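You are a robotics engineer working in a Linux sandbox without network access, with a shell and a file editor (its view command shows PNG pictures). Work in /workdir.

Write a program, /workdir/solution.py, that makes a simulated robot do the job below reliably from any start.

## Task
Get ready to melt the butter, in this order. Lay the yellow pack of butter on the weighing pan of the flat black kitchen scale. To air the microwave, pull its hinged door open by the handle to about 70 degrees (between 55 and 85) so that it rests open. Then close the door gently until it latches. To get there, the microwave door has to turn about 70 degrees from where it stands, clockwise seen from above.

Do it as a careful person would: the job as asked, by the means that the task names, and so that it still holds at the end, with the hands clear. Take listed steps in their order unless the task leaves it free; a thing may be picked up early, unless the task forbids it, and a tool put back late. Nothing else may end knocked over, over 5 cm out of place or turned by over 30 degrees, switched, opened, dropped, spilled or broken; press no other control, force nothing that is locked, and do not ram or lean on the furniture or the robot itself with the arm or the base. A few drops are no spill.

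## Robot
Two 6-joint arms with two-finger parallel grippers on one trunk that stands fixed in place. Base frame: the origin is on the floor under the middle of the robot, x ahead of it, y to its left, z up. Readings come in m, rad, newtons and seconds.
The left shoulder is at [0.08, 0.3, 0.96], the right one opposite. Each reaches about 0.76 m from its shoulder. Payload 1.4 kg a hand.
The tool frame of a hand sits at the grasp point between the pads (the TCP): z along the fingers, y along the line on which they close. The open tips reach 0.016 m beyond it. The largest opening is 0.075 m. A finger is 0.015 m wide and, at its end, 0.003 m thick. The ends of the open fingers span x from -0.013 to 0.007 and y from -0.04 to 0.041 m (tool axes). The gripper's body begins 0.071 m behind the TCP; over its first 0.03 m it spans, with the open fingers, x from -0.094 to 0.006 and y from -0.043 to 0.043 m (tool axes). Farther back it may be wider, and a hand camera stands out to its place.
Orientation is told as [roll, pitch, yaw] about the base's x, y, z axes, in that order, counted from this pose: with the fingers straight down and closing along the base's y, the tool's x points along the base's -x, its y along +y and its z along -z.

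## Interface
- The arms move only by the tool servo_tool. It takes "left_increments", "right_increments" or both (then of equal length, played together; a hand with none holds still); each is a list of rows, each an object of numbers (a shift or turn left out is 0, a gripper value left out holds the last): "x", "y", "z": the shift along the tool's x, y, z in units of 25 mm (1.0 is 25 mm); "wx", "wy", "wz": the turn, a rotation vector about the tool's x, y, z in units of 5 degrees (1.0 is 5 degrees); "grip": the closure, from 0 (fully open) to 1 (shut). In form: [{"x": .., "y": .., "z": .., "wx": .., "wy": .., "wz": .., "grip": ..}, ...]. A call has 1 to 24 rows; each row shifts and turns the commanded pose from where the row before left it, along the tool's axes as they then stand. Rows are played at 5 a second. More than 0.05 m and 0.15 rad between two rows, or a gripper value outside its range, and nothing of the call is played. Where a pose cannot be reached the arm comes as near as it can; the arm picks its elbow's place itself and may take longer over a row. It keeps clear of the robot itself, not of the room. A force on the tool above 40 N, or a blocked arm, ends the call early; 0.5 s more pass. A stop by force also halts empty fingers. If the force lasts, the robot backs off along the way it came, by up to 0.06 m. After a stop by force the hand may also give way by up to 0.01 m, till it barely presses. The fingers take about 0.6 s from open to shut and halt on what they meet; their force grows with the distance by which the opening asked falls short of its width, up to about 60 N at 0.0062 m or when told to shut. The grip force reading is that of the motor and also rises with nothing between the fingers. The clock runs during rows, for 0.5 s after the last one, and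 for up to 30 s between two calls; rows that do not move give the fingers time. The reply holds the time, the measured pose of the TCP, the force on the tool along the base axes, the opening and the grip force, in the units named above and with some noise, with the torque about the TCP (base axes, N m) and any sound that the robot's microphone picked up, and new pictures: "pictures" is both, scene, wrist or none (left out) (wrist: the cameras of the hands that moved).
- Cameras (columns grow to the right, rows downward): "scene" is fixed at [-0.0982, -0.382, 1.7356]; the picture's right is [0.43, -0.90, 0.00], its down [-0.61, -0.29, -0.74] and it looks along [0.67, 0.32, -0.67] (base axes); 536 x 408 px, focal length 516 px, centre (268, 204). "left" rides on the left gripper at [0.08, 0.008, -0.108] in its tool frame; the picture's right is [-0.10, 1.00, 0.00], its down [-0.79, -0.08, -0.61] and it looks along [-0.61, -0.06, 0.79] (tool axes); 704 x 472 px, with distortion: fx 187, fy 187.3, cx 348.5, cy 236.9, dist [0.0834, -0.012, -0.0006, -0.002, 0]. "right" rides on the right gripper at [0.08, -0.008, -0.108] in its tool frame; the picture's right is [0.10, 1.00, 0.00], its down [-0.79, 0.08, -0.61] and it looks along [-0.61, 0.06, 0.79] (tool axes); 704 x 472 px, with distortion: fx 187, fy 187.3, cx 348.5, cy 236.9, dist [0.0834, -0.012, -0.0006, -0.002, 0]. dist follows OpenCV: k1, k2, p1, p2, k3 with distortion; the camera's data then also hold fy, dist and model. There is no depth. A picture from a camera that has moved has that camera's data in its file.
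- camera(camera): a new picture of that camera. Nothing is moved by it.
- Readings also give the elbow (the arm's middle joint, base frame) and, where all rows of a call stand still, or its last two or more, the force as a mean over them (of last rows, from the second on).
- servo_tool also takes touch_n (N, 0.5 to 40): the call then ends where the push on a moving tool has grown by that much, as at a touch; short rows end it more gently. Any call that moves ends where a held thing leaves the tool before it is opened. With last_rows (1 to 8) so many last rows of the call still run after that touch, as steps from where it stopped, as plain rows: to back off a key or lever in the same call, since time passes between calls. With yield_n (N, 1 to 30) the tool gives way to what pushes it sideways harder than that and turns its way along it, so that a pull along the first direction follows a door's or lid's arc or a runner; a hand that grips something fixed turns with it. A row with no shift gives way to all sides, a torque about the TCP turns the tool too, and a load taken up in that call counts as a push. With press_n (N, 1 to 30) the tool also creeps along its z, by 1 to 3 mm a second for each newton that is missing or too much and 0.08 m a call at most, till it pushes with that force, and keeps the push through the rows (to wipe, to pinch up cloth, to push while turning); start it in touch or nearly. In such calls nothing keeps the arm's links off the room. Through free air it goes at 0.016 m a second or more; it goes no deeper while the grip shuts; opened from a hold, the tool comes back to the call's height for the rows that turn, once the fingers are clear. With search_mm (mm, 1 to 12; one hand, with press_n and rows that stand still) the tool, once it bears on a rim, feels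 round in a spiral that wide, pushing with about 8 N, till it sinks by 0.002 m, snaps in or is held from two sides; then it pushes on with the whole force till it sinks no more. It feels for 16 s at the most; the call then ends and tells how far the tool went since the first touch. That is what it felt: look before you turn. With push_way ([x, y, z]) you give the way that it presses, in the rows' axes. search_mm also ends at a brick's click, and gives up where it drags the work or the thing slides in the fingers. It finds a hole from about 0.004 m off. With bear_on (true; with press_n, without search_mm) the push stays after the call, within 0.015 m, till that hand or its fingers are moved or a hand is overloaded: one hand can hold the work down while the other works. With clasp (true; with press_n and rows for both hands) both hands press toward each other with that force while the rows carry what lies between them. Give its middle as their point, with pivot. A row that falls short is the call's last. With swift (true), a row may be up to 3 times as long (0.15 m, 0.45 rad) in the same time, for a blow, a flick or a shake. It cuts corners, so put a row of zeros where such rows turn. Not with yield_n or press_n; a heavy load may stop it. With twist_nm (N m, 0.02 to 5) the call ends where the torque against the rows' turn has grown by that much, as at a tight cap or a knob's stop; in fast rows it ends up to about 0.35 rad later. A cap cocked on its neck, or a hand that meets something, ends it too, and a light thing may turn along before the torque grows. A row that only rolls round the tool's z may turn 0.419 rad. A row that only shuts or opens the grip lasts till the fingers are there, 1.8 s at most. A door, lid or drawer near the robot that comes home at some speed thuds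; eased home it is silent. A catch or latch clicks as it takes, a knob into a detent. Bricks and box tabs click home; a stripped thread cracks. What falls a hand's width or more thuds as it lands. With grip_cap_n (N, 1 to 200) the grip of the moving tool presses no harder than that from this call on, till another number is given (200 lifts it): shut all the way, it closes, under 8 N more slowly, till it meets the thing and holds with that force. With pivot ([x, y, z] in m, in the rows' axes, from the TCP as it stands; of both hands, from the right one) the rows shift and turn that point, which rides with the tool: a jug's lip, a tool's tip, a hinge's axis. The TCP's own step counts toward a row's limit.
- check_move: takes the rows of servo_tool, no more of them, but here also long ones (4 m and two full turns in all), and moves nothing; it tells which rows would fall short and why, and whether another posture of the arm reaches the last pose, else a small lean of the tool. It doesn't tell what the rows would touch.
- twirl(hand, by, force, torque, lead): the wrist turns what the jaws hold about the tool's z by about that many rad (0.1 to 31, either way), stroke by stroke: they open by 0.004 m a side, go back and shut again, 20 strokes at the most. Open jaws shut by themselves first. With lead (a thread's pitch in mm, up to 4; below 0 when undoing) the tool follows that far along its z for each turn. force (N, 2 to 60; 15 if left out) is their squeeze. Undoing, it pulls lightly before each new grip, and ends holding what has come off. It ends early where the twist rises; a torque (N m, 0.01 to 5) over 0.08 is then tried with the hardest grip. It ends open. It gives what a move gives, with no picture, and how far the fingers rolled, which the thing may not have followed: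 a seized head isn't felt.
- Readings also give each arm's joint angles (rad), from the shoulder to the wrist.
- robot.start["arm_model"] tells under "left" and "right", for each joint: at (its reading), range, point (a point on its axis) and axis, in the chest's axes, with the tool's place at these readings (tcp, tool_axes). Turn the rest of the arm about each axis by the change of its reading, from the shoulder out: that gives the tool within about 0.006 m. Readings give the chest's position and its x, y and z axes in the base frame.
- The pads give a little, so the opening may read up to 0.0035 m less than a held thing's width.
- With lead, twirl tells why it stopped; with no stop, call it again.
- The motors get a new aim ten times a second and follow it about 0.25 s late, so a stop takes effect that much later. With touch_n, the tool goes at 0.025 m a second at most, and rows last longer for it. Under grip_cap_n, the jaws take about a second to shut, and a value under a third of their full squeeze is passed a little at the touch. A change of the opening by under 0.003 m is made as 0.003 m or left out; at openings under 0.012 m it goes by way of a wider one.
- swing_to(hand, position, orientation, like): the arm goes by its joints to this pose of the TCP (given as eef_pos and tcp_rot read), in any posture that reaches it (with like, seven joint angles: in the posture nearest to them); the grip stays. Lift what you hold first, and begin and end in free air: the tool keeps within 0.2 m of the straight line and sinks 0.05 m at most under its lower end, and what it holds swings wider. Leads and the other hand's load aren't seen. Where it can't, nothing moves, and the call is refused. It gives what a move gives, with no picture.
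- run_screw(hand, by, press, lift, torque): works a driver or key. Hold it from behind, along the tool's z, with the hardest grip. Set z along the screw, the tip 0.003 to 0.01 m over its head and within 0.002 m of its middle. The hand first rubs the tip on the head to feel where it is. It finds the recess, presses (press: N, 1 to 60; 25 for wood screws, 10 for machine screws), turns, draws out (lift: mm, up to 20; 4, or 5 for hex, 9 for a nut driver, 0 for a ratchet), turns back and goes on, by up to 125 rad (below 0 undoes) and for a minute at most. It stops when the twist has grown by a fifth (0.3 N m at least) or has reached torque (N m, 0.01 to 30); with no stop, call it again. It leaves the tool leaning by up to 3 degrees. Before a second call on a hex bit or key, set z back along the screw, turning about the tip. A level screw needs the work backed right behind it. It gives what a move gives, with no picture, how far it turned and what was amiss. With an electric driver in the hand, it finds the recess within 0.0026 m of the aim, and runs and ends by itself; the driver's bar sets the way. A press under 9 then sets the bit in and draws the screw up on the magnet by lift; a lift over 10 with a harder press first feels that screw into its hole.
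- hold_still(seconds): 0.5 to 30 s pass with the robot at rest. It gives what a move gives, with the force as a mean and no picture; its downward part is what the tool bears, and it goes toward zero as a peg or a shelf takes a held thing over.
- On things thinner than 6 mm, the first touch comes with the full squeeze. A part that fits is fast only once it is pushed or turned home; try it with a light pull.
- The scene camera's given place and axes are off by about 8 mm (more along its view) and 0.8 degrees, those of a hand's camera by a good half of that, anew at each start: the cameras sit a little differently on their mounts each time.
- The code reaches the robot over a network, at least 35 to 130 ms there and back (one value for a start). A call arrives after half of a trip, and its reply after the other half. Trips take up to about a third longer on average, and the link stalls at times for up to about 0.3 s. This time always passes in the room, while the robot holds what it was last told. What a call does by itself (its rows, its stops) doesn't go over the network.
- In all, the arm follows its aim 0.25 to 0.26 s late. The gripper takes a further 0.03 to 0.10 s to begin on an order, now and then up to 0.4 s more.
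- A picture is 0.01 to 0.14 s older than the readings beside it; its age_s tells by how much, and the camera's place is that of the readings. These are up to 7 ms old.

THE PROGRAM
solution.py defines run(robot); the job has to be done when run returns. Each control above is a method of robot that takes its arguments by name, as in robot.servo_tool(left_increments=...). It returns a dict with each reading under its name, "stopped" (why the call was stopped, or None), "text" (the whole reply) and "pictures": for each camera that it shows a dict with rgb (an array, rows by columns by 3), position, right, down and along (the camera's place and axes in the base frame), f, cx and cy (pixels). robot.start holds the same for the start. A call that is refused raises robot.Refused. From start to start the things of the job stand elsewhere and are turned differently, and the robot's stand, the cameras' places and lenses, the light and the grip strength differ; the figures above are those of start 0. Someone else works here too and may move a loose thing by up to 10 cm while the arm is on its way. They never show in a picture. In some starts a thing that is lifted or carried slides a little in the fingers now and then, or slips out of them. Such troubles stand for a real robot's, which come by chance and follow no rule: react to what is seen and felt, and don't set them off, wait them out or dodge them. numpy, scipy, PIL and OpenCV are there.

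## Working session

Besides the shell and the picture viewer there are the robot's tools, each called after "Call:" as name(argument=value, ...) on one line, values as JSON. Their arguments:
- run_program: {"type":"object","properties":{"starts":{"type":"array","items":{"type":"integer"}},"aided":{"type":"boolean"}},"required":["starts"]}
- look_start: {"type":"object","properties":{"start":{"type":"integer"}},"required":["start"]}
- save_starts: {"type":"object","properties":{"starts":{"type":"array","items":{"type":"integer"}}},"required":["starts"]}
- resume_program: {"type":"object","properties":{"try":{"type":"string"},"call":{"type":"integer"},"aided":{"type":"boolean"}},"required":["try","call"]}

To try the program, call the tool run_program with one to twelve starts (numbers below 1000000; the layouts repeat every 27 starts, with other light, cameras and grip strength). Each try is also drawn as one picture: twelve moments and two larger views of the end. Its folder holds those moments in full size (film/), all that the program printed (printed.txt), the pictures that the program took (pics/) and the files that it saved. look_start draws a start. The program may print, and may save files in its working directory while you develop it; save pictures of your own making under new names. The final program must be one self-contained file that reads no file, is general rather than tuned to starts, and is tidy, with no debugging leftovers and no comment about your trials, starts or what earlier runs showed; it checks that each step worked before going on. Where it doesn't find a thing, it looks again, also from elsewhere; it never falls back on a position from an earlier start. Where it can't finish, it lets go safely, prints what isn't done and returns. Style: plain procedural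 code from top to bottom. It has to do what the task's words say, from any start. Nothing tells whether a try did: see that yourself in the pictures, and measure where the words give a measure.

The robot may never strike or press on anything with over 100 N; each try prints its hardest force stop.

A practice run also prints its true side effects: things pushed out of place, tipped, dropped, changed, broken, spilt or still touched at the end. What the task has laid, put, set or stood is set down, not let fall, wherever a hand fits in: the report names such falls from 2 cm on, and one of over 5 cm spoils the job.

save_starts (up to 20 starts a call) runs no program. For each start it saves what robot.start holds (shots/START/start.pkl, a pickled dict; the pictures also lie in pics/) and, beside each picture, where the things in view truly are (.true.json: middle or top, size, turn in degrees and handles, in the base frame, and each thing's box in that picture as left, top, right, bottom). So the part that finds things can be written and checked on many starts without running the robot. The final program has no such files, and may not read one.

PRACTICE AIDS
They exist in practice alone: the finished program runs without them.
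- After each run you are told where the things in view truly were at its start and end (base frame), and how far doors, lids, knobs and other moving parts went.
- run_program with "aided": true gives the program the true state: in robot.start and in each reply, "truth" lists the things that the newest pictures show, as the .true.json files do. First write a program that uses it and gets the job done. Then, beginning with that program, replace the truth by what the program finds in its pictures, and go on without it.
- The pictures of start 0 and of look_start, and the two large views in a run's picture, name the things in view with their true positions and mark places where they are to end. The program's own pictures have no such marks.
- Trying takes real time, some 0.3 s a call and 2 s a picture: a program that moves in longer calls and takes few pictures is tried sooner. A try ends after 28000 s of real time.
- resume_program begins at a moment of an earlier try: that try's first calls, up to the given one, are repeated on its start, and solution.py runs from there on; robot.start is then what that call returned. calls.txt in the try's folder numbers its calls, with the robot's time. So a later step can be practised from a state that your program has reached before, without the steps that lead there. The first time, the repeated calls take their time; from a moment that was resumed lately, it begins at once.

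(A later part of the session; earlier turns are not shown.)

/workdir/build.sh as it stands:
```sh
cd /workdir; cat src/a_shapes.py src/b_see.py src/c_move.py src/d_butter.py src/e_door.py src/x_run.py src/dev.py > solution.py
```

```bash
cd /workdir; cat src/c_move.py
```

```text
# ---------------------------------------------------------------- reach and clearance

def posture(hand, poses):
    """For tool poses: the reach to spare, the least turn left in a joint, and points on the arm."""
    up = np.array([0, 0, 1.0])
    side, forward = poses[:, :3, 0], poses[:, :3, 2]
    wrist = poses[:, :3, 3] - OFFSET * side - HAND * forward
    out = (wrist - SHOULDER[hand]) * (1, 1, 0)
    out /= norm(out, axis=1, keepdims=True)

    def raised(angle):
        return np.cos(angle)[:, None] * out + np.sin(angle)[:, None] * up

    pitch = np.arctan2(forward[:, 2], (forward * out).sum(1))
    swing = np.arcsin(np.clip((forward * np.cross(up, out)).sum(1), -1, 1))
    under = raised(pitch - np.pi / 2)
    roll = np.arctan2((side * np.cross(forward, under)).sum(1), (side * under).sum(1))
    shoulder, bend = SHOULDER[hand] + 0.02 * out, wrist - WRIST * raised(pitch)
    span = bend - shoulder
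    length = norm(span, axis=1)
    fold = np.arccos(np.clip((length ** 2 - UPPER_ARM ** 2 - FOREARM ** 2) / (2 * UPPER_ARM * FOREARM), -1, 1))
    lift = (np.arctan2(span[:, 2], (span * out).sum(1))
            + np.arctan2(FOREARM * np.sin(fold), UPPER_ARM + FOREARM * np.cos(fold)))
    elbow = shoulder + UPPER_ARM * raised(lift)
    slack = np.min([1.536 - abs(lift - fold - pitch - 0.24), 1.536 - abs(swing), 2.059 - abs(roll),
                    2.81 - fold, 3.1 - lift, lift + 0.48], 0)
    crook = elbow + 0.06 * raised(lift - fold + 1.33)
    links = [(shoulder + elbow) / 2, elbow, *np.linspace(crook, bend, 8), wrist, wrist - 0.055 * under]
    return UPPER_ARM + FOREARM - length, slack, np.stack(links, 1)


def room_for(job, hand, poses, balls, boxes):
    """For true tool poses: the gap to the nearest box, and the reach to spare (both in metres;
    a joint near its stop counts as little reach)."""
    shape, poses = poses.shape[:-2], poses.reshape(-1, 4, 4)
    reach, slack, links = posture(hand, poses @ inv(job.pose[hand]))
    reach = np.minimum(reach, 0.15 * slack)
    near = reach > -0.02
    centres = np.concatenate([place(poses[near], balls[:, :3]), links[near]], 1).reshape(-1, 3)
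    least = np.full(len(centres), 1.0)
    for pose, low, high in boxes:
        local = place(inv(pose), centres).T
        beyond = np.maximum(np.array(low)[:, None] - local, local - np.array(high)[:, None])
        least = np.minimum(least, norm(np.maximum(beyond, 0), axis=0) + np.minimum(beyond.max(0), 0))
    radii = np.append(balls[:, 3], LINK_RADII)
    gap = np.full(len(poses), -0.05)
    gap[near] = (least.reshape(-1, len(radii)) - radii).min(1)
    return gap.reshape(shape), reach.reshape(shape)


def strain(gap, reach, wanted):
    """A cost that grows as the gap falls under the wanted one, or the reach runs out."""
    return ((np.maximum(wanted - gap, 0) / 0.004) ** 2 + (np.maximum(0.02 - reach, 0) / 0.012) ** 2
            + 100 * ((gap < 0) | (reach < 0)))


def laden(job, hand):
    """The balls of a hand as it is, with the butter if it holds that."""
    balls = hand_balls(job.reading[hand + "_width"])
    if job.held is None:
        return balls
    return np.vstack([balls, np.column_stack([place(job.held, BUTTER_BALLS[:, :3]), BUTTER_BALLS[:, 3]])])


# ---------------------------------------------------------------- moving

def play(job, hand, rows, **options):
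    """Play rows, and tell whether they ran to their end with the arm touching nothing."""
    before, told = tool(job, hand), len(job.heard)
    for first in range(0, len(rows), 24):
        job.reading = job.robot.servo_tool(**{hand + "_increments": rows[first:first + 24]}, **options)
        job.heard += job.reading["text"]
        if job.reading["stopped"]:
            break
    distance, angle = apart(before, tool(job, hand))
    doubt(job, hand, np.sqrt(min(1, distance / 0.15 + angle / 40)) * np.array([.0025] * 3 + [.35] * 3))
    if job.held is not None:
        job.pose["butter"] = tool(job, hand) @ job.held
    return not job.reading["stopped"] and "leant on" not in job.heard[told:]


def follow(job, hand, goals, speed=0.1, **options):
    """Move the true tool through the goals on straight lines."""
    rows, last = [], read_tool(job, hand)
    for goal in goals:
        goal = goal @ inv(job.pose[hand])
        distance, angle = apart(last, goal)
        for pose in between(last, goal, int(max(5 * distance / speed, angle / (50 * speed))) + 1):
            step = untwist(inv(last) @ pose) / ([0.025] * 3 + [5] * 3)
            rows.append(dict(zip(("x", "y", "z", "wx", "wy", "wz"), step.tolist())))
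            last = pose
    return play(job, hand, rows, **options)


def settle(job, hand, goal, within=0.002):
    """The soft joints stop short of their aim: make up for it in small moves."""
    for _ in range(4):
        distance, angle = apart(tool(job, hand), goal)
        if distance < within and angle < 1.5:
            return True
        if not follow(job, hand, [goal], 0.04):
            return False
    return apart(tool(job, hand), goal)[0] < 3 * within


def set_opening(job, hand, width, **options):
    play(job, hand, [{"grip": float(1 - width / OPEN)}, {}, {}], **options)
    return job.reading[hand + "_width"]


def exposure(job, poses):
    """By how much the held butter would be too high or too near the counter's edge, if it fell."""
    butter = inv(pose_of(job, "microwave")) @ poses @ job.held
    return np.maximum(WORKTOP[0][1] + 0.04 - butter[..., 1, 3], butter[..., 2, 3] - COUNTER - 0.041)


def travel(job, hand, goal):
    """Go to the goal by two waypoints that keep the arm clear. The butter is carried low."""
    start, carrying = tool(job, hand), job.held is not None
    balls, boxes = laden(job, hand), solids(job, ["butter"] if carrying else [])
    end_gaps, end_reach = room_for(job, hand, np.array([start, goal]), balls, boxes)
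    spread = np.array([.04, .04, .008, 0, 0, 15] if carrying else [.05, .05, .05, 10, 10, 15])
    plain, detour = between(start, goal, 3)[:2], np.zeros((1, 2, 6))
    for scatter, count in ((0, 1), (1, 60), (1, 60), (.5, 60), (.5, 60), (.25, 60)):
        detours = np.vstack([detour, detour + scatter * spread * job.rng.normal(size=(count, 2, 6))])
        ways = frame(plain[:, :3, 3]) @ twist(detours) @ frame(axes=plain[:, :3, :3])
        stops = np.concatenate([np.broadcast_to(start, (len(ways), 1, 4, 4)), ways,
                                np.broadcast_to(goal, (len(ways), 1, 4, 4))], 1)
        path = between(stops[:, :-1], stops[:, 1:], 8).reshape(len(ways), -1, 4, 4)
        gap, reach = room_for(job, hand, path, balls, boxes)
        wanted = np.min([end_gaps[0] + 0.15 * apart(start, path)[0], end_gaps[1] + 0.15 * apart(goal, path)[0]], 0)
        lack = np.maximum(np.minimum(wanted, 0.014 if carrying else 0.04) - gap, min(0.015, *end_reach) - reach).max(1)
        if carrying:
            lack = np.maximum(lack, exposure(job, path).max(1) - max(0, exposure(job, start)))
        best = np.argmin(40 * np.maximum(lack, 0) + 0.05 * ((detours / np.maximum(spread, 1e-6)) ** 2).sum((1, 2)) ** 0.5)
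        detour = detours[best:best + 1]
        if lack[best] < 0.002:
            break
    job.last_travel = lack[best], gap[best].min(), reach[best].min(), end_gaps
    if gap[best].min() < min(0.004, *(end_gaps - 0.003)) or reach[best].min() < min(0, *end_reach) - 0.002:
        raise RuntimeError(f"the {hand} arm has no clear way")
    return follow(job, hand, [*ways[best], goal], 0.07 if carrying else 0.12) and settle(job, hand, goal, 0.005)
```

```bash
cd /workdir; cat src/d_butter.py
```

```text
# ---------------------------------------------------------------- looking around

FRONT_VIEWS = [shift(.37, -.3, 1.14) @ aim(0, 75), shift(.33, -.25, 1.15) @ aim(20, 78),
               shift(.35, -.38, 1.15) @ aim(-15, 78)]
COUNTER_VIEWS = [shift(.38, -.33, 1.09) @ aim(0, 30), shift(.42, -.2, 1.09) @ aim(15, 35),
                 shift(.36, -.42, 1.09) @ aim(-25, 30)]


def find_microwave(job):
    start = tool(job, "right")
    follow(job, "right", [shift(z=max(0, 1 - start[2, 3])) @ start])
    for viewpoint in FRONT_VIEWS:
        follow(job, "right", [viewpoint])
        if look(job, "right", "microwave"):
            return
    raise RuntimeError("the microwave is not to be seen")


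def survey_counter(job):
    """Look for the scale and the butter from one viewpoint after the other."""
    missing = ["scale", "butter"]
    for viewpoint in COUNTER_VIEWS:
        travel(job, "right", viewpoint)
        for camera in ("right", "scene"):
            look(job, camera, *missing)
            missing = [name for name in missing if name not in job.seen]
            if not missing:
                return
    raise RuntimeError(f"the {missing[0]} is not to be seen")


# ---------------------------------------------------------------- the butter

LIFT = 0.016  # of the butter's underside over the counter, when it is taken
CARRY_HEIGHT = 0.019  # and over the pan, when it gets there
BUTTER_GRIP = 30  # newtons


def backed_off(poses, share=1.0):
    return shift(z=0.03 * share) @ poses @ shift(z=-0.06 * share)


def laying_choices(job, grips):
    """For each grip: butter poses on the pan, and what each costs the arm."""
    x, y, yaw = grid((-.008, 0, .008), (-.012, 0), np.arange(0, 360, 15))
    lying = job.pose["scale"] @ shift(PAN[0] + x, PAN[1] + y, PAN[2]) @ turn("z", yaw)
    poses = lying @ grips[:, None]
    stages = np.stack([poses, shift(z=CARRY_HEIGHT) @ poses, backed_off(poses)])
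    gap, reach = room_for(job, "right", stages, hand_balls(OPEN), solids(job, ["butter"]))
    return lying, strain(gap.min(0), reach.min(0), 0.012) + np.hypot(x, y) / 0.015


def choose_grip(job):
    """The grip (a tool pose in the butter's frame) that suits both taking and laying best."""
    end, tilt, lean, skew, along, height = grid((0, 180), np.arange(-20, 61, 5), np.arange(-20, 21, 5), (-8, 0, 8),
                                                (-.03, -.02, -.01, 0, .01), (.024, .029))
    spot = turn("z", end) @ shift(along, 0, height)
    grips, squared = spot @ turn("z", skew) @ turn("x", lean) @ aim(0, tilt), spot @ aim(0, tilt)
    poses = job.pose["butter"] @ grips
    stages = np.stack([poses, shift(z=LIFT) @ poses, backed_off(poses, 0.5), backed_off(poses)])
    gap, reach = room_for(job, "right", stages, hand_balls(OPEN), solids(job, ["butter"]))
    cost = (strain(gap.min(0), reach.min(0), 0.012) + abs(lean) / 4 + abs(skew) / 5 + (along / 0.015) ** 2
            + 50 * height + ((tilt - 35) / 40) ** 2)
    few = np.argsort(cost)[:60]
    cost = cost[few] + laying_choices(job, squared[few])[1].min(1)
    best = few[cost.argmin()]
    job.last_grip = [v[best] for v in (end, tilt, lean, skew, along, height)], gap[:, best], reach[:, best], cost.min()
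    if cost.min() > 100:
        raise RuntimeError("the butter lies where the hand cannot take it")
    return grips[best], squared[best]


def holds_butter(job):
    return job.held is not None and 0.052 < job.reading["right_width"] < 0.07


def level_at(job, height):
    """The tool pose that holds the butter level where it is, with its underside at that height."""
    butter = tool(job, "right") @ job.held
    return shift(*butter[:2, 3], height) @ turn("z", heading(butter)) @ inv(job.held)


def set_butter_down(job):
    """Lower the butter onto what is under it, open the fingers and draw back."""
    ground = job.pose["scale"][2, 3] + PAN[2] * rests_on_scale(job, job.pose["butter"][:3, 3])
    for _ in range(3):
        if holds_butter(job) and job.pose["butter"][2, 3] > ground + 0.001:
            follow(job, "right", [level_at(job, ground - 0.002)], 0.02)
    job.held = None
    set_opening(job, "right", OPEN)
    follow(job, "right", [backed_off(tool(job, "right"))], 0.06)
    x, y = job.pose["butter"][:2, 3]
    assume(job, "butter", shift(x, y, ground) @ turn("z", heading(job.pose["butter"])), [.005, .005, .002, 0, 0, 4])


def take_butter(job):
    """Come to the butter in stages, with a look before each, grip it and lift it a little."""
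    grip, squared = choose_grip(job)
    planned = job.pose["butter"]
    travel(job, "right", backed_off(planned @ grip))
    for share in (0.5, 0):
        seen = look(job, "right", "butter")
        distance, angle = apart(planned, job.pose["butter"])
        goal = backed_off(job.pose["butter"] @ grip, share)
        if not (seen and distance < 0.012 and angle < 8
                and follow(job, "right", [goal], 0.05) and settle(job, "right", goal)):
            follow(job, "right", [backed_off(planned @ grip)], 0.06)
            return False
    set_opening(job, "right", 0, grip_cap_n=BUTTER_GRIP)
    job.held = inv(squared)
    lifted = shift(z=LIFT) @ tool(job, "right")
    if (holds_butter(job) and follow(job, "right", [lifted], 0.04)
            and settle(job, "right", lifted, 0.004) and holds_butter(job)):
        return True
    set_butter_down(job)
    return False


def lay_butter(job):
    """Carry the butter until the pictures show it over the pan, and set it down."""
    for _ in range(5):
        look(job, "right", "butter", "scale")
        if not (holds_butter(job) and ("scale" in job.seen or look(job, "scene", "scale") or off_pan(job) > 0.05)):
            break
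        lying, cost = laying_choices(job, inv(job.held)[None])
        distance, angle = apart(job.pose["butter"], shift(z=CARRY_HEIGHT) @ lying)
        best = np.argmin(cost[0] + angle / 40 + distance / 0.05)
        if distance[best] < 0.007 and angle[best] < 10:
            break
        if not travel(job, "right", shift(z=CARRY_HEIGHT) @ lying[best] @ inv(job.held)):
            break
    set_butter_down(job)


def off_pan(job):
    """How far the butter's underside is from the middle of the pan; a tilt counts too."""
    pose = shift(*-PAN) @ inv(job.pose["scale"]) @ job.pose["butter"]
    return max(norm(pose[:3, 3]), 0.2 * norm(pose[:2, 2]))


def weigh_butter(job):
    survey_counter(job)
    for _ in range(10):
        if off_pan(job) < 0.022:
            return
        if take_butter(job):
            lay_butter(job)
        if not look(job, "right", "scale", "butter"):
            survey_counter(job)
    raise RuntimeError("the butter does not come to lie on the pan")
```

```bash
cd /workdir; cat src/e_door.py src/x_run.py src/dev.py
```

```text
# ---------------------------------------------------------------- the door

# Neither arm reaches the handle all along its arc, so the door changes hands on the way.
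HANDOVER, AIRING = 27, 70
BAR_OPENING = 0.034
BAR_GRIP = 40  # newtons
PARKED = {"right": FRONT_VIEWS[0], "left": shift(.28, .22, .88) @ aim(-20, 10)}


def find_door(job, hand):
    """Measure the door's angle with this hand's camera, or else with the others."""
    last, row = job.pose["door"], rows_of("door").stop - 1
    for camera, spread in ((hand, 1.5), (hand, 12), ("scene", 12), ("right", 25), ("left", 25)):
        assume(job, "door", last, [0, 0, 0, 0, 0, spread])
        if look(job, camera, "microwave") and job.cov[row, row] < 0.7:
            return door_angle(job)
    raise RuntimeError("the door is not to be seen")


def on_bar(job, angle, grip):
    """The tool at the handle with the door at that angle. It keeps its heading all along the arc."""
    return pose_of(job, "microwave") @ turn("z", -angle) @ shift(*BAR[:2]) @ turn("z", angle) @ grip


def choose_bar_grip(job, hand, target):
    """The grip on the bar, and the angle at or a little short of the target, with the most room."""
    yaw, pitch, height, short = grid(np.arange(-20, 66, 3), (0, 8, 15), (1.025, 1.045, 1.065, 1.09), (0, .004, .008))
    grips = shift(z=height) @ aim(90 + yaw, 90 + pitch) @ shift(z=-short)
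    ends = np.arange(60, target + 1, 2) if target == AIRING else np.array([target])
    balls, held, free = hand_balls(BAR_OPENING), [], []
    for angle in np.append(np.linspace(door_angle(job), ends[0], 4)[:-1], ends):
        turned = SimpleNamespace(**{**vars(job), "pose": {**job.pose, "door": turn("z", -angle)}})
        poses = on_bar(job, angle, grips) @ shift(z=-np.array([[0], [0.05], [0.1]]))
        costs = strain(*room_for(job, hand, poses, balls, solids(turned, ["handle"])), 0.012)
        held.append(costs[0])
        free.append(costs[1:].max(0))
    cost = np.maximum.accumulate(held)[3:] + free[0] + free[3:] + (target - ends[:, None]) / 4
    cost += pitch / 15 + short / 0.006 + abs(height - BAR[2]) / 0.06
    end, best = np.unravel_index(cost.argmin(), cost.shape)
    job.last_grip = [v[best] for v in (yaw, pitch, height, short)], ends[end], np.array(held)[:, best], free[0][best], free[3 + end][best], cost.min()
    return grips[best], ends[end]


def holds_bar(job, hand):
    return abs(job.reading[hand + "_width"] - BAR_WIDTH) < 0.005


def take_bar(job, hand, grip):
    """Come to the handle in stages, with a look before each, and grip it."""
    travel(job, hand, on_bar(job, door_angle(job), grip) @ shift(z=-0.1))
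    for back in (0.045, 0):
        goal = on_bar(job, find_door(job, hand), grip) @ shift(z=-back)
        set_opening(job, hand, BAR_OPENING)
        if not (follow(job, hand, [goal], 0.05) and settle(job, hand, goal, 0.003)):
            return False
    set_opening(job, hand, 0, grip_cap_n=BAR_GRIP)
    return holds_bar(job, hand)


def lead_door(job, hand, grip, target, speed):
    """Lead the gripped handle along its arc, and note where the door has got to."""
    start = door_angle(job)
    arc = on_bar(job, np.linspace(start, target, int(abs(target - start) / 2.5) + 2)[1:], grip)
    went = follow(job, hand, arc, speed) and holds_bar(job, hand)
    x, y, _ = place(inv(pose_of(job, "microwave")) @ tool(job, hand) @ inv(grip), [(0, 0, grip[2, 3])])[0]
    assume(job, "door", turn("z", np.degrees(np.arctan2(y, x) - np.arctan2(BAR[1], BAR[0]))), [0] * 5 + [1])
    return went


def swing_door(job, hand, target):
    """Take the door by its handle, turn it to the target angle, let go and see where it stands."""
    grip, target = choose_bar_grip(job, hand, target)
    way = np.sign(target - door_angle(job))
    if take_bar(job, hand, grip) and lead_door(job, hand, grip, target - 4 * way, 0.04):
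        job.heard = ""
        for _ in range(5):
            if not lead_door(job, hand, grip, target or -1, 0.015):
                lead_door(job, hand, grip, door_angle(job) - 2 * way, 0.015)
                break
            if "click" in job.heard or (target and way * (target - door_angle(job)) < 0.7):
                break
    set_opening(job, hand, BAR_OPENING)
    follow(job, hand, [tool(job, hand) @ shift(z=-0.09)], 0.05)
    set_opening(job, hand, OPEN)
    find_door(job, hand)


def air_microwave(job):
    look(job, "left")
    for _ in range(7):
        if door_angle(job) < HANDOVER - 5:
            swing_door(job, "right", HANDOVER)
            continue
        travel(job, "right", PARKED["right"])
        swing_door(job, "left", AIRING)
        first = door_angle(job)
        job.robot.hold_still(seconds=4)
        if abs(find_door(job, "left") - first) < 2 and 57 < door_angle(job) < 83:
            return
    raise RuntimeError("the door does not rest open")


def shut_microwave(job):
    for _ in range(7):
        if door_angle(job) > HANDOVER + 5:
            swing_door(job, "left", HANDOVER)
            continue
        travel(job, "left", PARKED["left"])
        swing_door(job, "right", 0)
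        if "click" in job.heard and abs(door_angle(job)) < 1.2:
            return
    raise RuntimeError("the door was not heard to latch")


# ---------------------------------------------------------------- the job

def let_go(job):
    """Put down or release whatever the hands hold, and draw them back from it."""
    if job.held is not None:
        set_butter_down(job)
    for hand in ("right", "left"):
        if job.reading[hand + "_width"] < OPEN - 0.005:
            set_opening(job, hand, BAR_OPENING)
            follow(job, hand, [tool(job, hand) @ shift(z=-0.06)], 0.05)


def run(robot):
    job = new_job(robot)
    to_do = ["lay the butter on the scale", "open the microwave's door", "shut the door"]
    try:
        find_microwave(job)
        for step in (weigh_butter, air_microwave, shut_microwave):
            step(job)
            to_do.pop(0)
        to_do.append("see that the butter is still on the pan")
        weigh_butter(job)
        print("Done: the butter is on the scale, and the microwave is aired and latched.")
    except (RuntimeError, robot.Refused) as trouble:
        let_go(job)
        print(f"Not done: {'; '.join(to_do)} ({trouble}).")


# ================================================================ development only
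import pickle as _pk, time as _tm
np.set_printoptions(precision=4, suppress=True, linewidth=200)
_LOG = []
_DBG = []
def _p(*a): _DBG.append(' '.join(map(str, a)))
class _Rec:
    def __init__(s, r): s._r = r; s.start = r.start; s.Refused = r.Refused; _LOG.append(('start', {}, r.start))
    def __getattr__(s, k):
        f = getattr(s._r, k)
        def g(**kw):
            r = f(**kw); _LOG.append((k, kw, r))
            if k == 'servo_tool' and 'pictures' not in kw:
                h = 'left' if 'left_increments' in kw else 'right'
                t = r['text']; snd = [l for l in t.split('\n') if not l.startswith(('time', 'left', 'right', 'chest'))]
                _p('  #%d t%.1f %s %drows' % (len(_LOG) - 1, r['time'], h, len(kw[h + '_increments'])), np.array(r[h + '_eef_pos']), 'F', r[h + '_force'], 'w', r[h + '_width'], r[h + '_grip_force'], r['stopped'] or '', *snd)
            return r
        return g
_fit0 = fit
def _fmt(job, n):
    P = pose_of(job, n)
    if n in ('right', 'left'): return '%s err %s %s mount %s' % (n, (untwist(job.pose[n])[:3] * 1000).round(1), untwist(job.pose[n])[3:].round(1), (untwist(job.pose[n + ' camera'])[:3] * 1000).round(1))
    if n == 'door': return 'door %.1f' % door_angle(job)
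    return '%s %s %.1f' % (n, P[:3, 3], heading(P)) + (' tilt %.0f' % np.degrees(np.arccos(min(1, P[2, 2]))) if n == 'butter' else '')
def fit(job, view, parts, count=1000):
    t = _tm.time(); ok = _fit0(job, view, parts, count)
    _p('  #%d fit %s %s %d/%d chi %.0f %.1fs' % (len(_LOG) - 1, view.name, 'ok' if ok else 'NO', job.last_fit[1], job.last_fit[0], job.last_fit[2], _tm.time() - t), *[_fmt(job, n) for n in parts], _fmt(job, view.name) if 'microwave' in parts and view.name != 'scene' else '')
    return ok
_run0 = run
def run(robot):
    try: _run0(_Rec(robot))
    finally:
        if type(robot).__name__ != 'R': _pk.dump(_LOG, open('log.pkl', 'wb')); open('dbg.txt', 'w').write('\n'.join(_DBG) + '\n')
```

```bash
cd /workdir; sh build.sh; python -c "import solution"; cat replay.py | head -60; ls runs
```

```text
"""replay a logged run through the present solution.py (open loop); overlays go to tmp/ov_*.png"""
import pickle,sys,importlib,time,os,glob
import numpy as np,cv2
import solution as S
class Done(Exception): pass
class R:
    class Refused(Exception): pass
    def __init__(s,log): s.log=log;s.i=0;s.start=log[0][2]
    def __getattr__(s,k):
        def g(**kw):
            s.i+=1
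            if s.i>=len(s.log): raise Done()
            return s.log[s.i][2]
        return g
_ph=S.photograph;_look=S.look;last={}
def ph(job,c):
    v=_ph(job,c);last['v']=v;last['i']=len(S._LOG)-1;return v
def look(job,c,*n,**k):
    ok=_look(job,c,*n,**k);v=last['v'];K=2
    im=cv2.resize(np.clip(v.rgb[...,::-1],0,255).astype(np.uint8),None,fx=K,fy=K,interpolation=cv2.INTER_CUBIC)
    for name,E in {**S.FRONT,**S.OUTLINES}.items():
        if name in job.found:
            px,_,sh=S.outline_in(job,v,{name:E},np.zeros((1,len(job.cov))))
            for p in px[0][sh[0]]:
                if abs(p).max()<3000: cv2.circle(im,tuple((((p+.5)*K-.5)*16).astype(int).tolist()),20,(0,0,255),-1,cv2.LINE_AA,4)
    if v.name!='scene': im=im[::-1,::-1].copy()
    cv2.imwrite('tmp/ov_%s_%03d.png'%(last['d'],last['i']),im)
    return ok
S.photograph=ph;S.look=look
if __name__=='__main__':
    for d in sys.argv[1:]:
        S._DBG.clear();S._LOG.clear();print(d);last['d']=os.path.basename(d.rstrip('/'))
        try: S.run(R(pickle.load(open(d+'/log.pkl','rb'))))
        except Done: pass
        finally: print('\n'.join(S._DBG))
003_start0
004_start1
004_start11
005_start1
005_start11
005_start8
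006_start1
006_start11
006_start8
007_start8
008_start8
```

Call:
run_program(starts=[1,8,11])

```text
start 1: the program ran to its end; ended at 201 s after 99 calls; force stops 0; side effects: none; picture: runs/009_start1/film.png
truly, at the start (base frame, m): butter pack middle [0.495, -0.352, 0.93], turned -58.0 degrees; kitchen scale pan top [0.465, -0.519, 0.928], turned -135.0 degrees; microwave door middle [0.786, -0.184, 1.061], turned to 0.0 degrees (shut 0.0, open 100.0); kitchen scale tare button middle [0.353, -0.484, 0.929], slid to -0.0 (shut 0.0, open 0.002); kitchen scale middle [0.453, -0.506, 0.919], turned -135.0 degrees; oven mode dial middle [0.71, 0.053, 0.816], turned to 0.0 degrees (shut 0.0, open 270.0); oven temperature dial middle [0.47, -0.187, 0.816], turned to -0.0 degrees (shut 0.0, open 260.0); oven door middle [0.611, -0.088, 0.53], turned to -0.0 degrees (shut 0.0, open 88.0); microwave start button middle [0.586, -0.361, 0.959], slid to -0.0 (shut 0.0, open 0.002); microwave time dial middle [0.595, -0.339, 1.067], turned to -0.0 degrees (shut 0.0, open 330.0)
truly, at the end (base frame, m): butter pack middle [0.468, -0.518, 0.948], turned -61.0 degrees; kitchen scale pan top [0.465, -0.519, 0.928], turned -135.0 degrees; microwave door middle [0.786, -0.184, 1.061], turned to -0.0 degrees (shut 0.0, open 100.0); microwave time dial middle [0.595, -0.339, 1.067], turned to -0.0 degrees (shut 0.0, open 330.0); kitchen scale tare button middle [0.353, -0.484, 0.929], slid to -0.0 (shut 0.0, open 0.002); microwave start button middle [0.586, -0.361, 0.959], slid to -0.0 (shut 0.0, open 0.002); kitchen scale middle [0.453, -0.506, 0.919], turned -135.0 degrees; microwave stop button middle [0.617, -0.33, 0.959], slid to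 -0.0 (shut 0.0, open 0.002); oven temperature dial middle [0.47, -0.187, 0.816], turned to -0.0 degrees (shut 0.0, open 260.0)
truly, parts that move: microwave door turns from 0 (shut) to 100 (open) degrees: 0 at the start, 0 to 62.5 on the way, -0 at the end; kitchen scale tare button slides from 0 (shut) to 2 (open) mm: -0 at the start, -0 to -0 on the way, -0 at the end; oven mode dial turns from 0 (shut) to 270 (open) degrees: 0 at the start, 0 to 0 on the way, 0 at the end; oven temperature dial turns from 0 (shut) to 260 (open) degrees: -0 at the start, -0 to -0 on the way, -0 at the end; oven door turns from 0 (shut) to 88 (open) degrees: -0 at the start, -0 to -0 on the way, -0 at the end; microwave start button slides from 0 (shut) to 2 (open) mm: -0 at the start, -0 to -0 on the way, -0 at the end; microwave time dial turns from 0 (shut) to 330 (open) degrees: -0 at the start, -0 to -0 on the way, -0 at the end; microwave stop button slides from 0 (shut) to 2 (open) mm: -0 at the start, -0 to -0 on the way, -0 at the end
Done: the butter is on the scale, and the microwave is aired and latched.

start 8: the program ran to its end; ended at 316 s after 158 calls; force stops 3, the hardest at 46 N; side effects: none; picture: runs/009_start8/film.png
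truly, at the start (base frame, m): butter pack middle [0.629, -0.158, 0.93], turned 36.0 degrees; kitchen scale pan top [0.554, -0.501, 0.928], turned -135.0 degrees; microwave door middle [0.822, -0.219, 1.061], turned to 0.0 degrees (shut 0.0, open 100.0); kitchen scale tare button middle [0.441, -0.467, 0.929], slid to -0.0 (shut 0.0, open 0.002); oven temperature dial middle [0.505, -0.222, 0.816], turned to -0.0 degrees (shut 0.0, open 260.0); kitchen scale middle [0.541, -0.489, 0.919], turned -135.0 degrees; microwave start button middle [0.622, -0.396, 0.959], slid to -0.0 (shut 0.0, open 0.002); microwave time dial middle [0.631, -0.374, 1.067], turned to -0.0 degrees (shut 0.0, open 330.0); salt shaker middle [0.291, 0.425, 1.254], turned -45.0 degrees; pepper mill middle [0.351, 0.379, 1.3], turned -45.0 degrees
truly, at the end (base frame, m): butter pack middle [0.555, -0.504, 0.948], turned 31.0 degrees; kitchen scale pan top [0.554, -0.501, 0.928], turned -135.0 degrees; microwave door middle [0.822, -0.219, 1.061], turned to -0.0 degrees (shut 0.0, open 100.0); kitchen scale tare button middle [0.441, -0.467, 0.929], slid to -0.0 (shut 0.0, open 0.002); microwave time dial middle [0.631, -0.374, 1.067], turned to -0.0 degrees (shut 0.0, open 330.0); microwave start button middle [0.622, -0.396, 0.959], slid to -0.0 (shut 0.0, open 0.002); kitchen scale middle [0.541, -0.489, 0.919], turned -135.0 degrees; microwave stop button middle [0.653, -0.365, 0.959], slid to -0.0 (shut 0.0, open 0.002); oven temperature dial middle [0.505, -0.222, 0.816], turned to -0.0 degrees (shut 0.0, open 260.0); salt shaker middle [0.291, 0.425, 1.254], turned -45.0 degrees; pepper mill middle [0.351, 0.379, 1.3], turned -45.0 degrees
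truly, parts that move: microwave door turns from 0 (shut) to 100 (open) degrees: 0 at the start, 0 to 60.9 on the way, -0 at the end; kitchen scale tare button slides from 0 (shut) to 2 (open) mm: -0 at the start, -0 to -0 on the way, -0 at the end; oven temperature dial turns from 0 (shut) to 260 (open) degrees: -0 at the start, -0 to -0 on the way, -0 at the end; microwave start button slides from 0 (shut) to 2 (open) mm: -0 at the start, -0 to -0 on the way, -0 at the end; microwave time dial turns from 0 (shut) to 330 (open) degrees: -0 at the start, -0 to -0 on the way, -0 at the end; microwave stop button slides from 0 (shut) to 2 (open) mm: -0 at the start, -0 to -0 on the way, -0 at the end; oven mode dial turns from 0 (shut) to 270 (open) degrees: 0 at the start, 0 to 0 on the way, 0 at the end; microwave turntable turns from 0 (shut) to 90 (open) degrees: 0 at the start, 0 to 0 on the way, 0 at the end
Done: the butter is on the scale, and the microwave is aired and latched.

start 11: the program ran to its end; ended at 267 s after 139 calls; force stops 0; side effects: none; picture: runs/009_start11/film.png
truly, at the start (base frame, m): butter pack middle [0.544, -0.25, 0.93], turned -143.0 degrees; kitchen scale pan top [0.634, -0.421, 0.928], turned -135.0 degrees; microwave door middle [0.963, -0.078, 1.061], turned to 0.0 degrees (shut 0.0, open 100.0); kitchen scale middle [0.621, -0.409, 0.919], turned -135.0 degrees; oven temperature dial middle [0.647, -0.081, 0.816], turned to -0.0 degrees (shut 0.0, open 260.0)
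truly, at the end (base frame, m): butter pack middle [0.634, -0.422, 0.948], turned -179.0 degrees; kitchen scale pan top [0.634, -0.421, 0.928], turned -135.0 degrees; microwave door middle [0.963, -0.078, 1.061], turned to -0.0 degrees (shut 0.0, open 100.0); kitchen scale tare button middle [0.521, -0.387, 0.929], slid to -0.0 (shut 0.0, open 0.002); kitchen scale middle [0.621, -0.409, 0.919], turned -135.0 degrees; microwave time dial middle [0.772, -0.233, 1.067], turned to -0.0 degrees (shut 0.0, open 330.0); microwave start button middle [0.763, -0.255, 0.959], slid to -0.0 (shut 0.0, open 0.002); microwave stop button middle [0.794, -0.224, 0.959], slid to -0.0 (shut 0.0, open 0.002)
truly, parts that move: microwave door turns from 0 (shut) to 100 (open) degrees: 0 at the start, 0 to 68.6 on the way, -0 at the end; oven temperature dial turns from 0 (shut) to 260 (open) degrees: -0 at the start, -0 to -0 on the way, -0 at the end; microwave time dial turns from 0 (shut) to 330 (open) degrees: -0 at the start, -0 to -0 on the way, -0 at the end; microwave start button slides from 0 (shut) to 2 (open) mm: -0 at the start, -0 to -0 on the way, -0 at the end; microwave stop button slides from 0 (shut) to 2 (open) mm: -0 at the start, -0 to -0 on the way, -0 at the end; kitchen scale tare button slides from 0 (shut) to 2 (open) mm: -0 at the start, -0 to -0 on the way, -0 at the end; tap spout turns from 0 (shut) to 60 (open) degrees: 0 at the start, 0 to 0 on the way, 0 at the end; microwave turntable turns from 0 (shut) to 90 (open) degrees: 0 at the start, 0 to 0 on the way, 0 at the end
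Done: the butter is on the scale, and the microwave is aired and latched.
```

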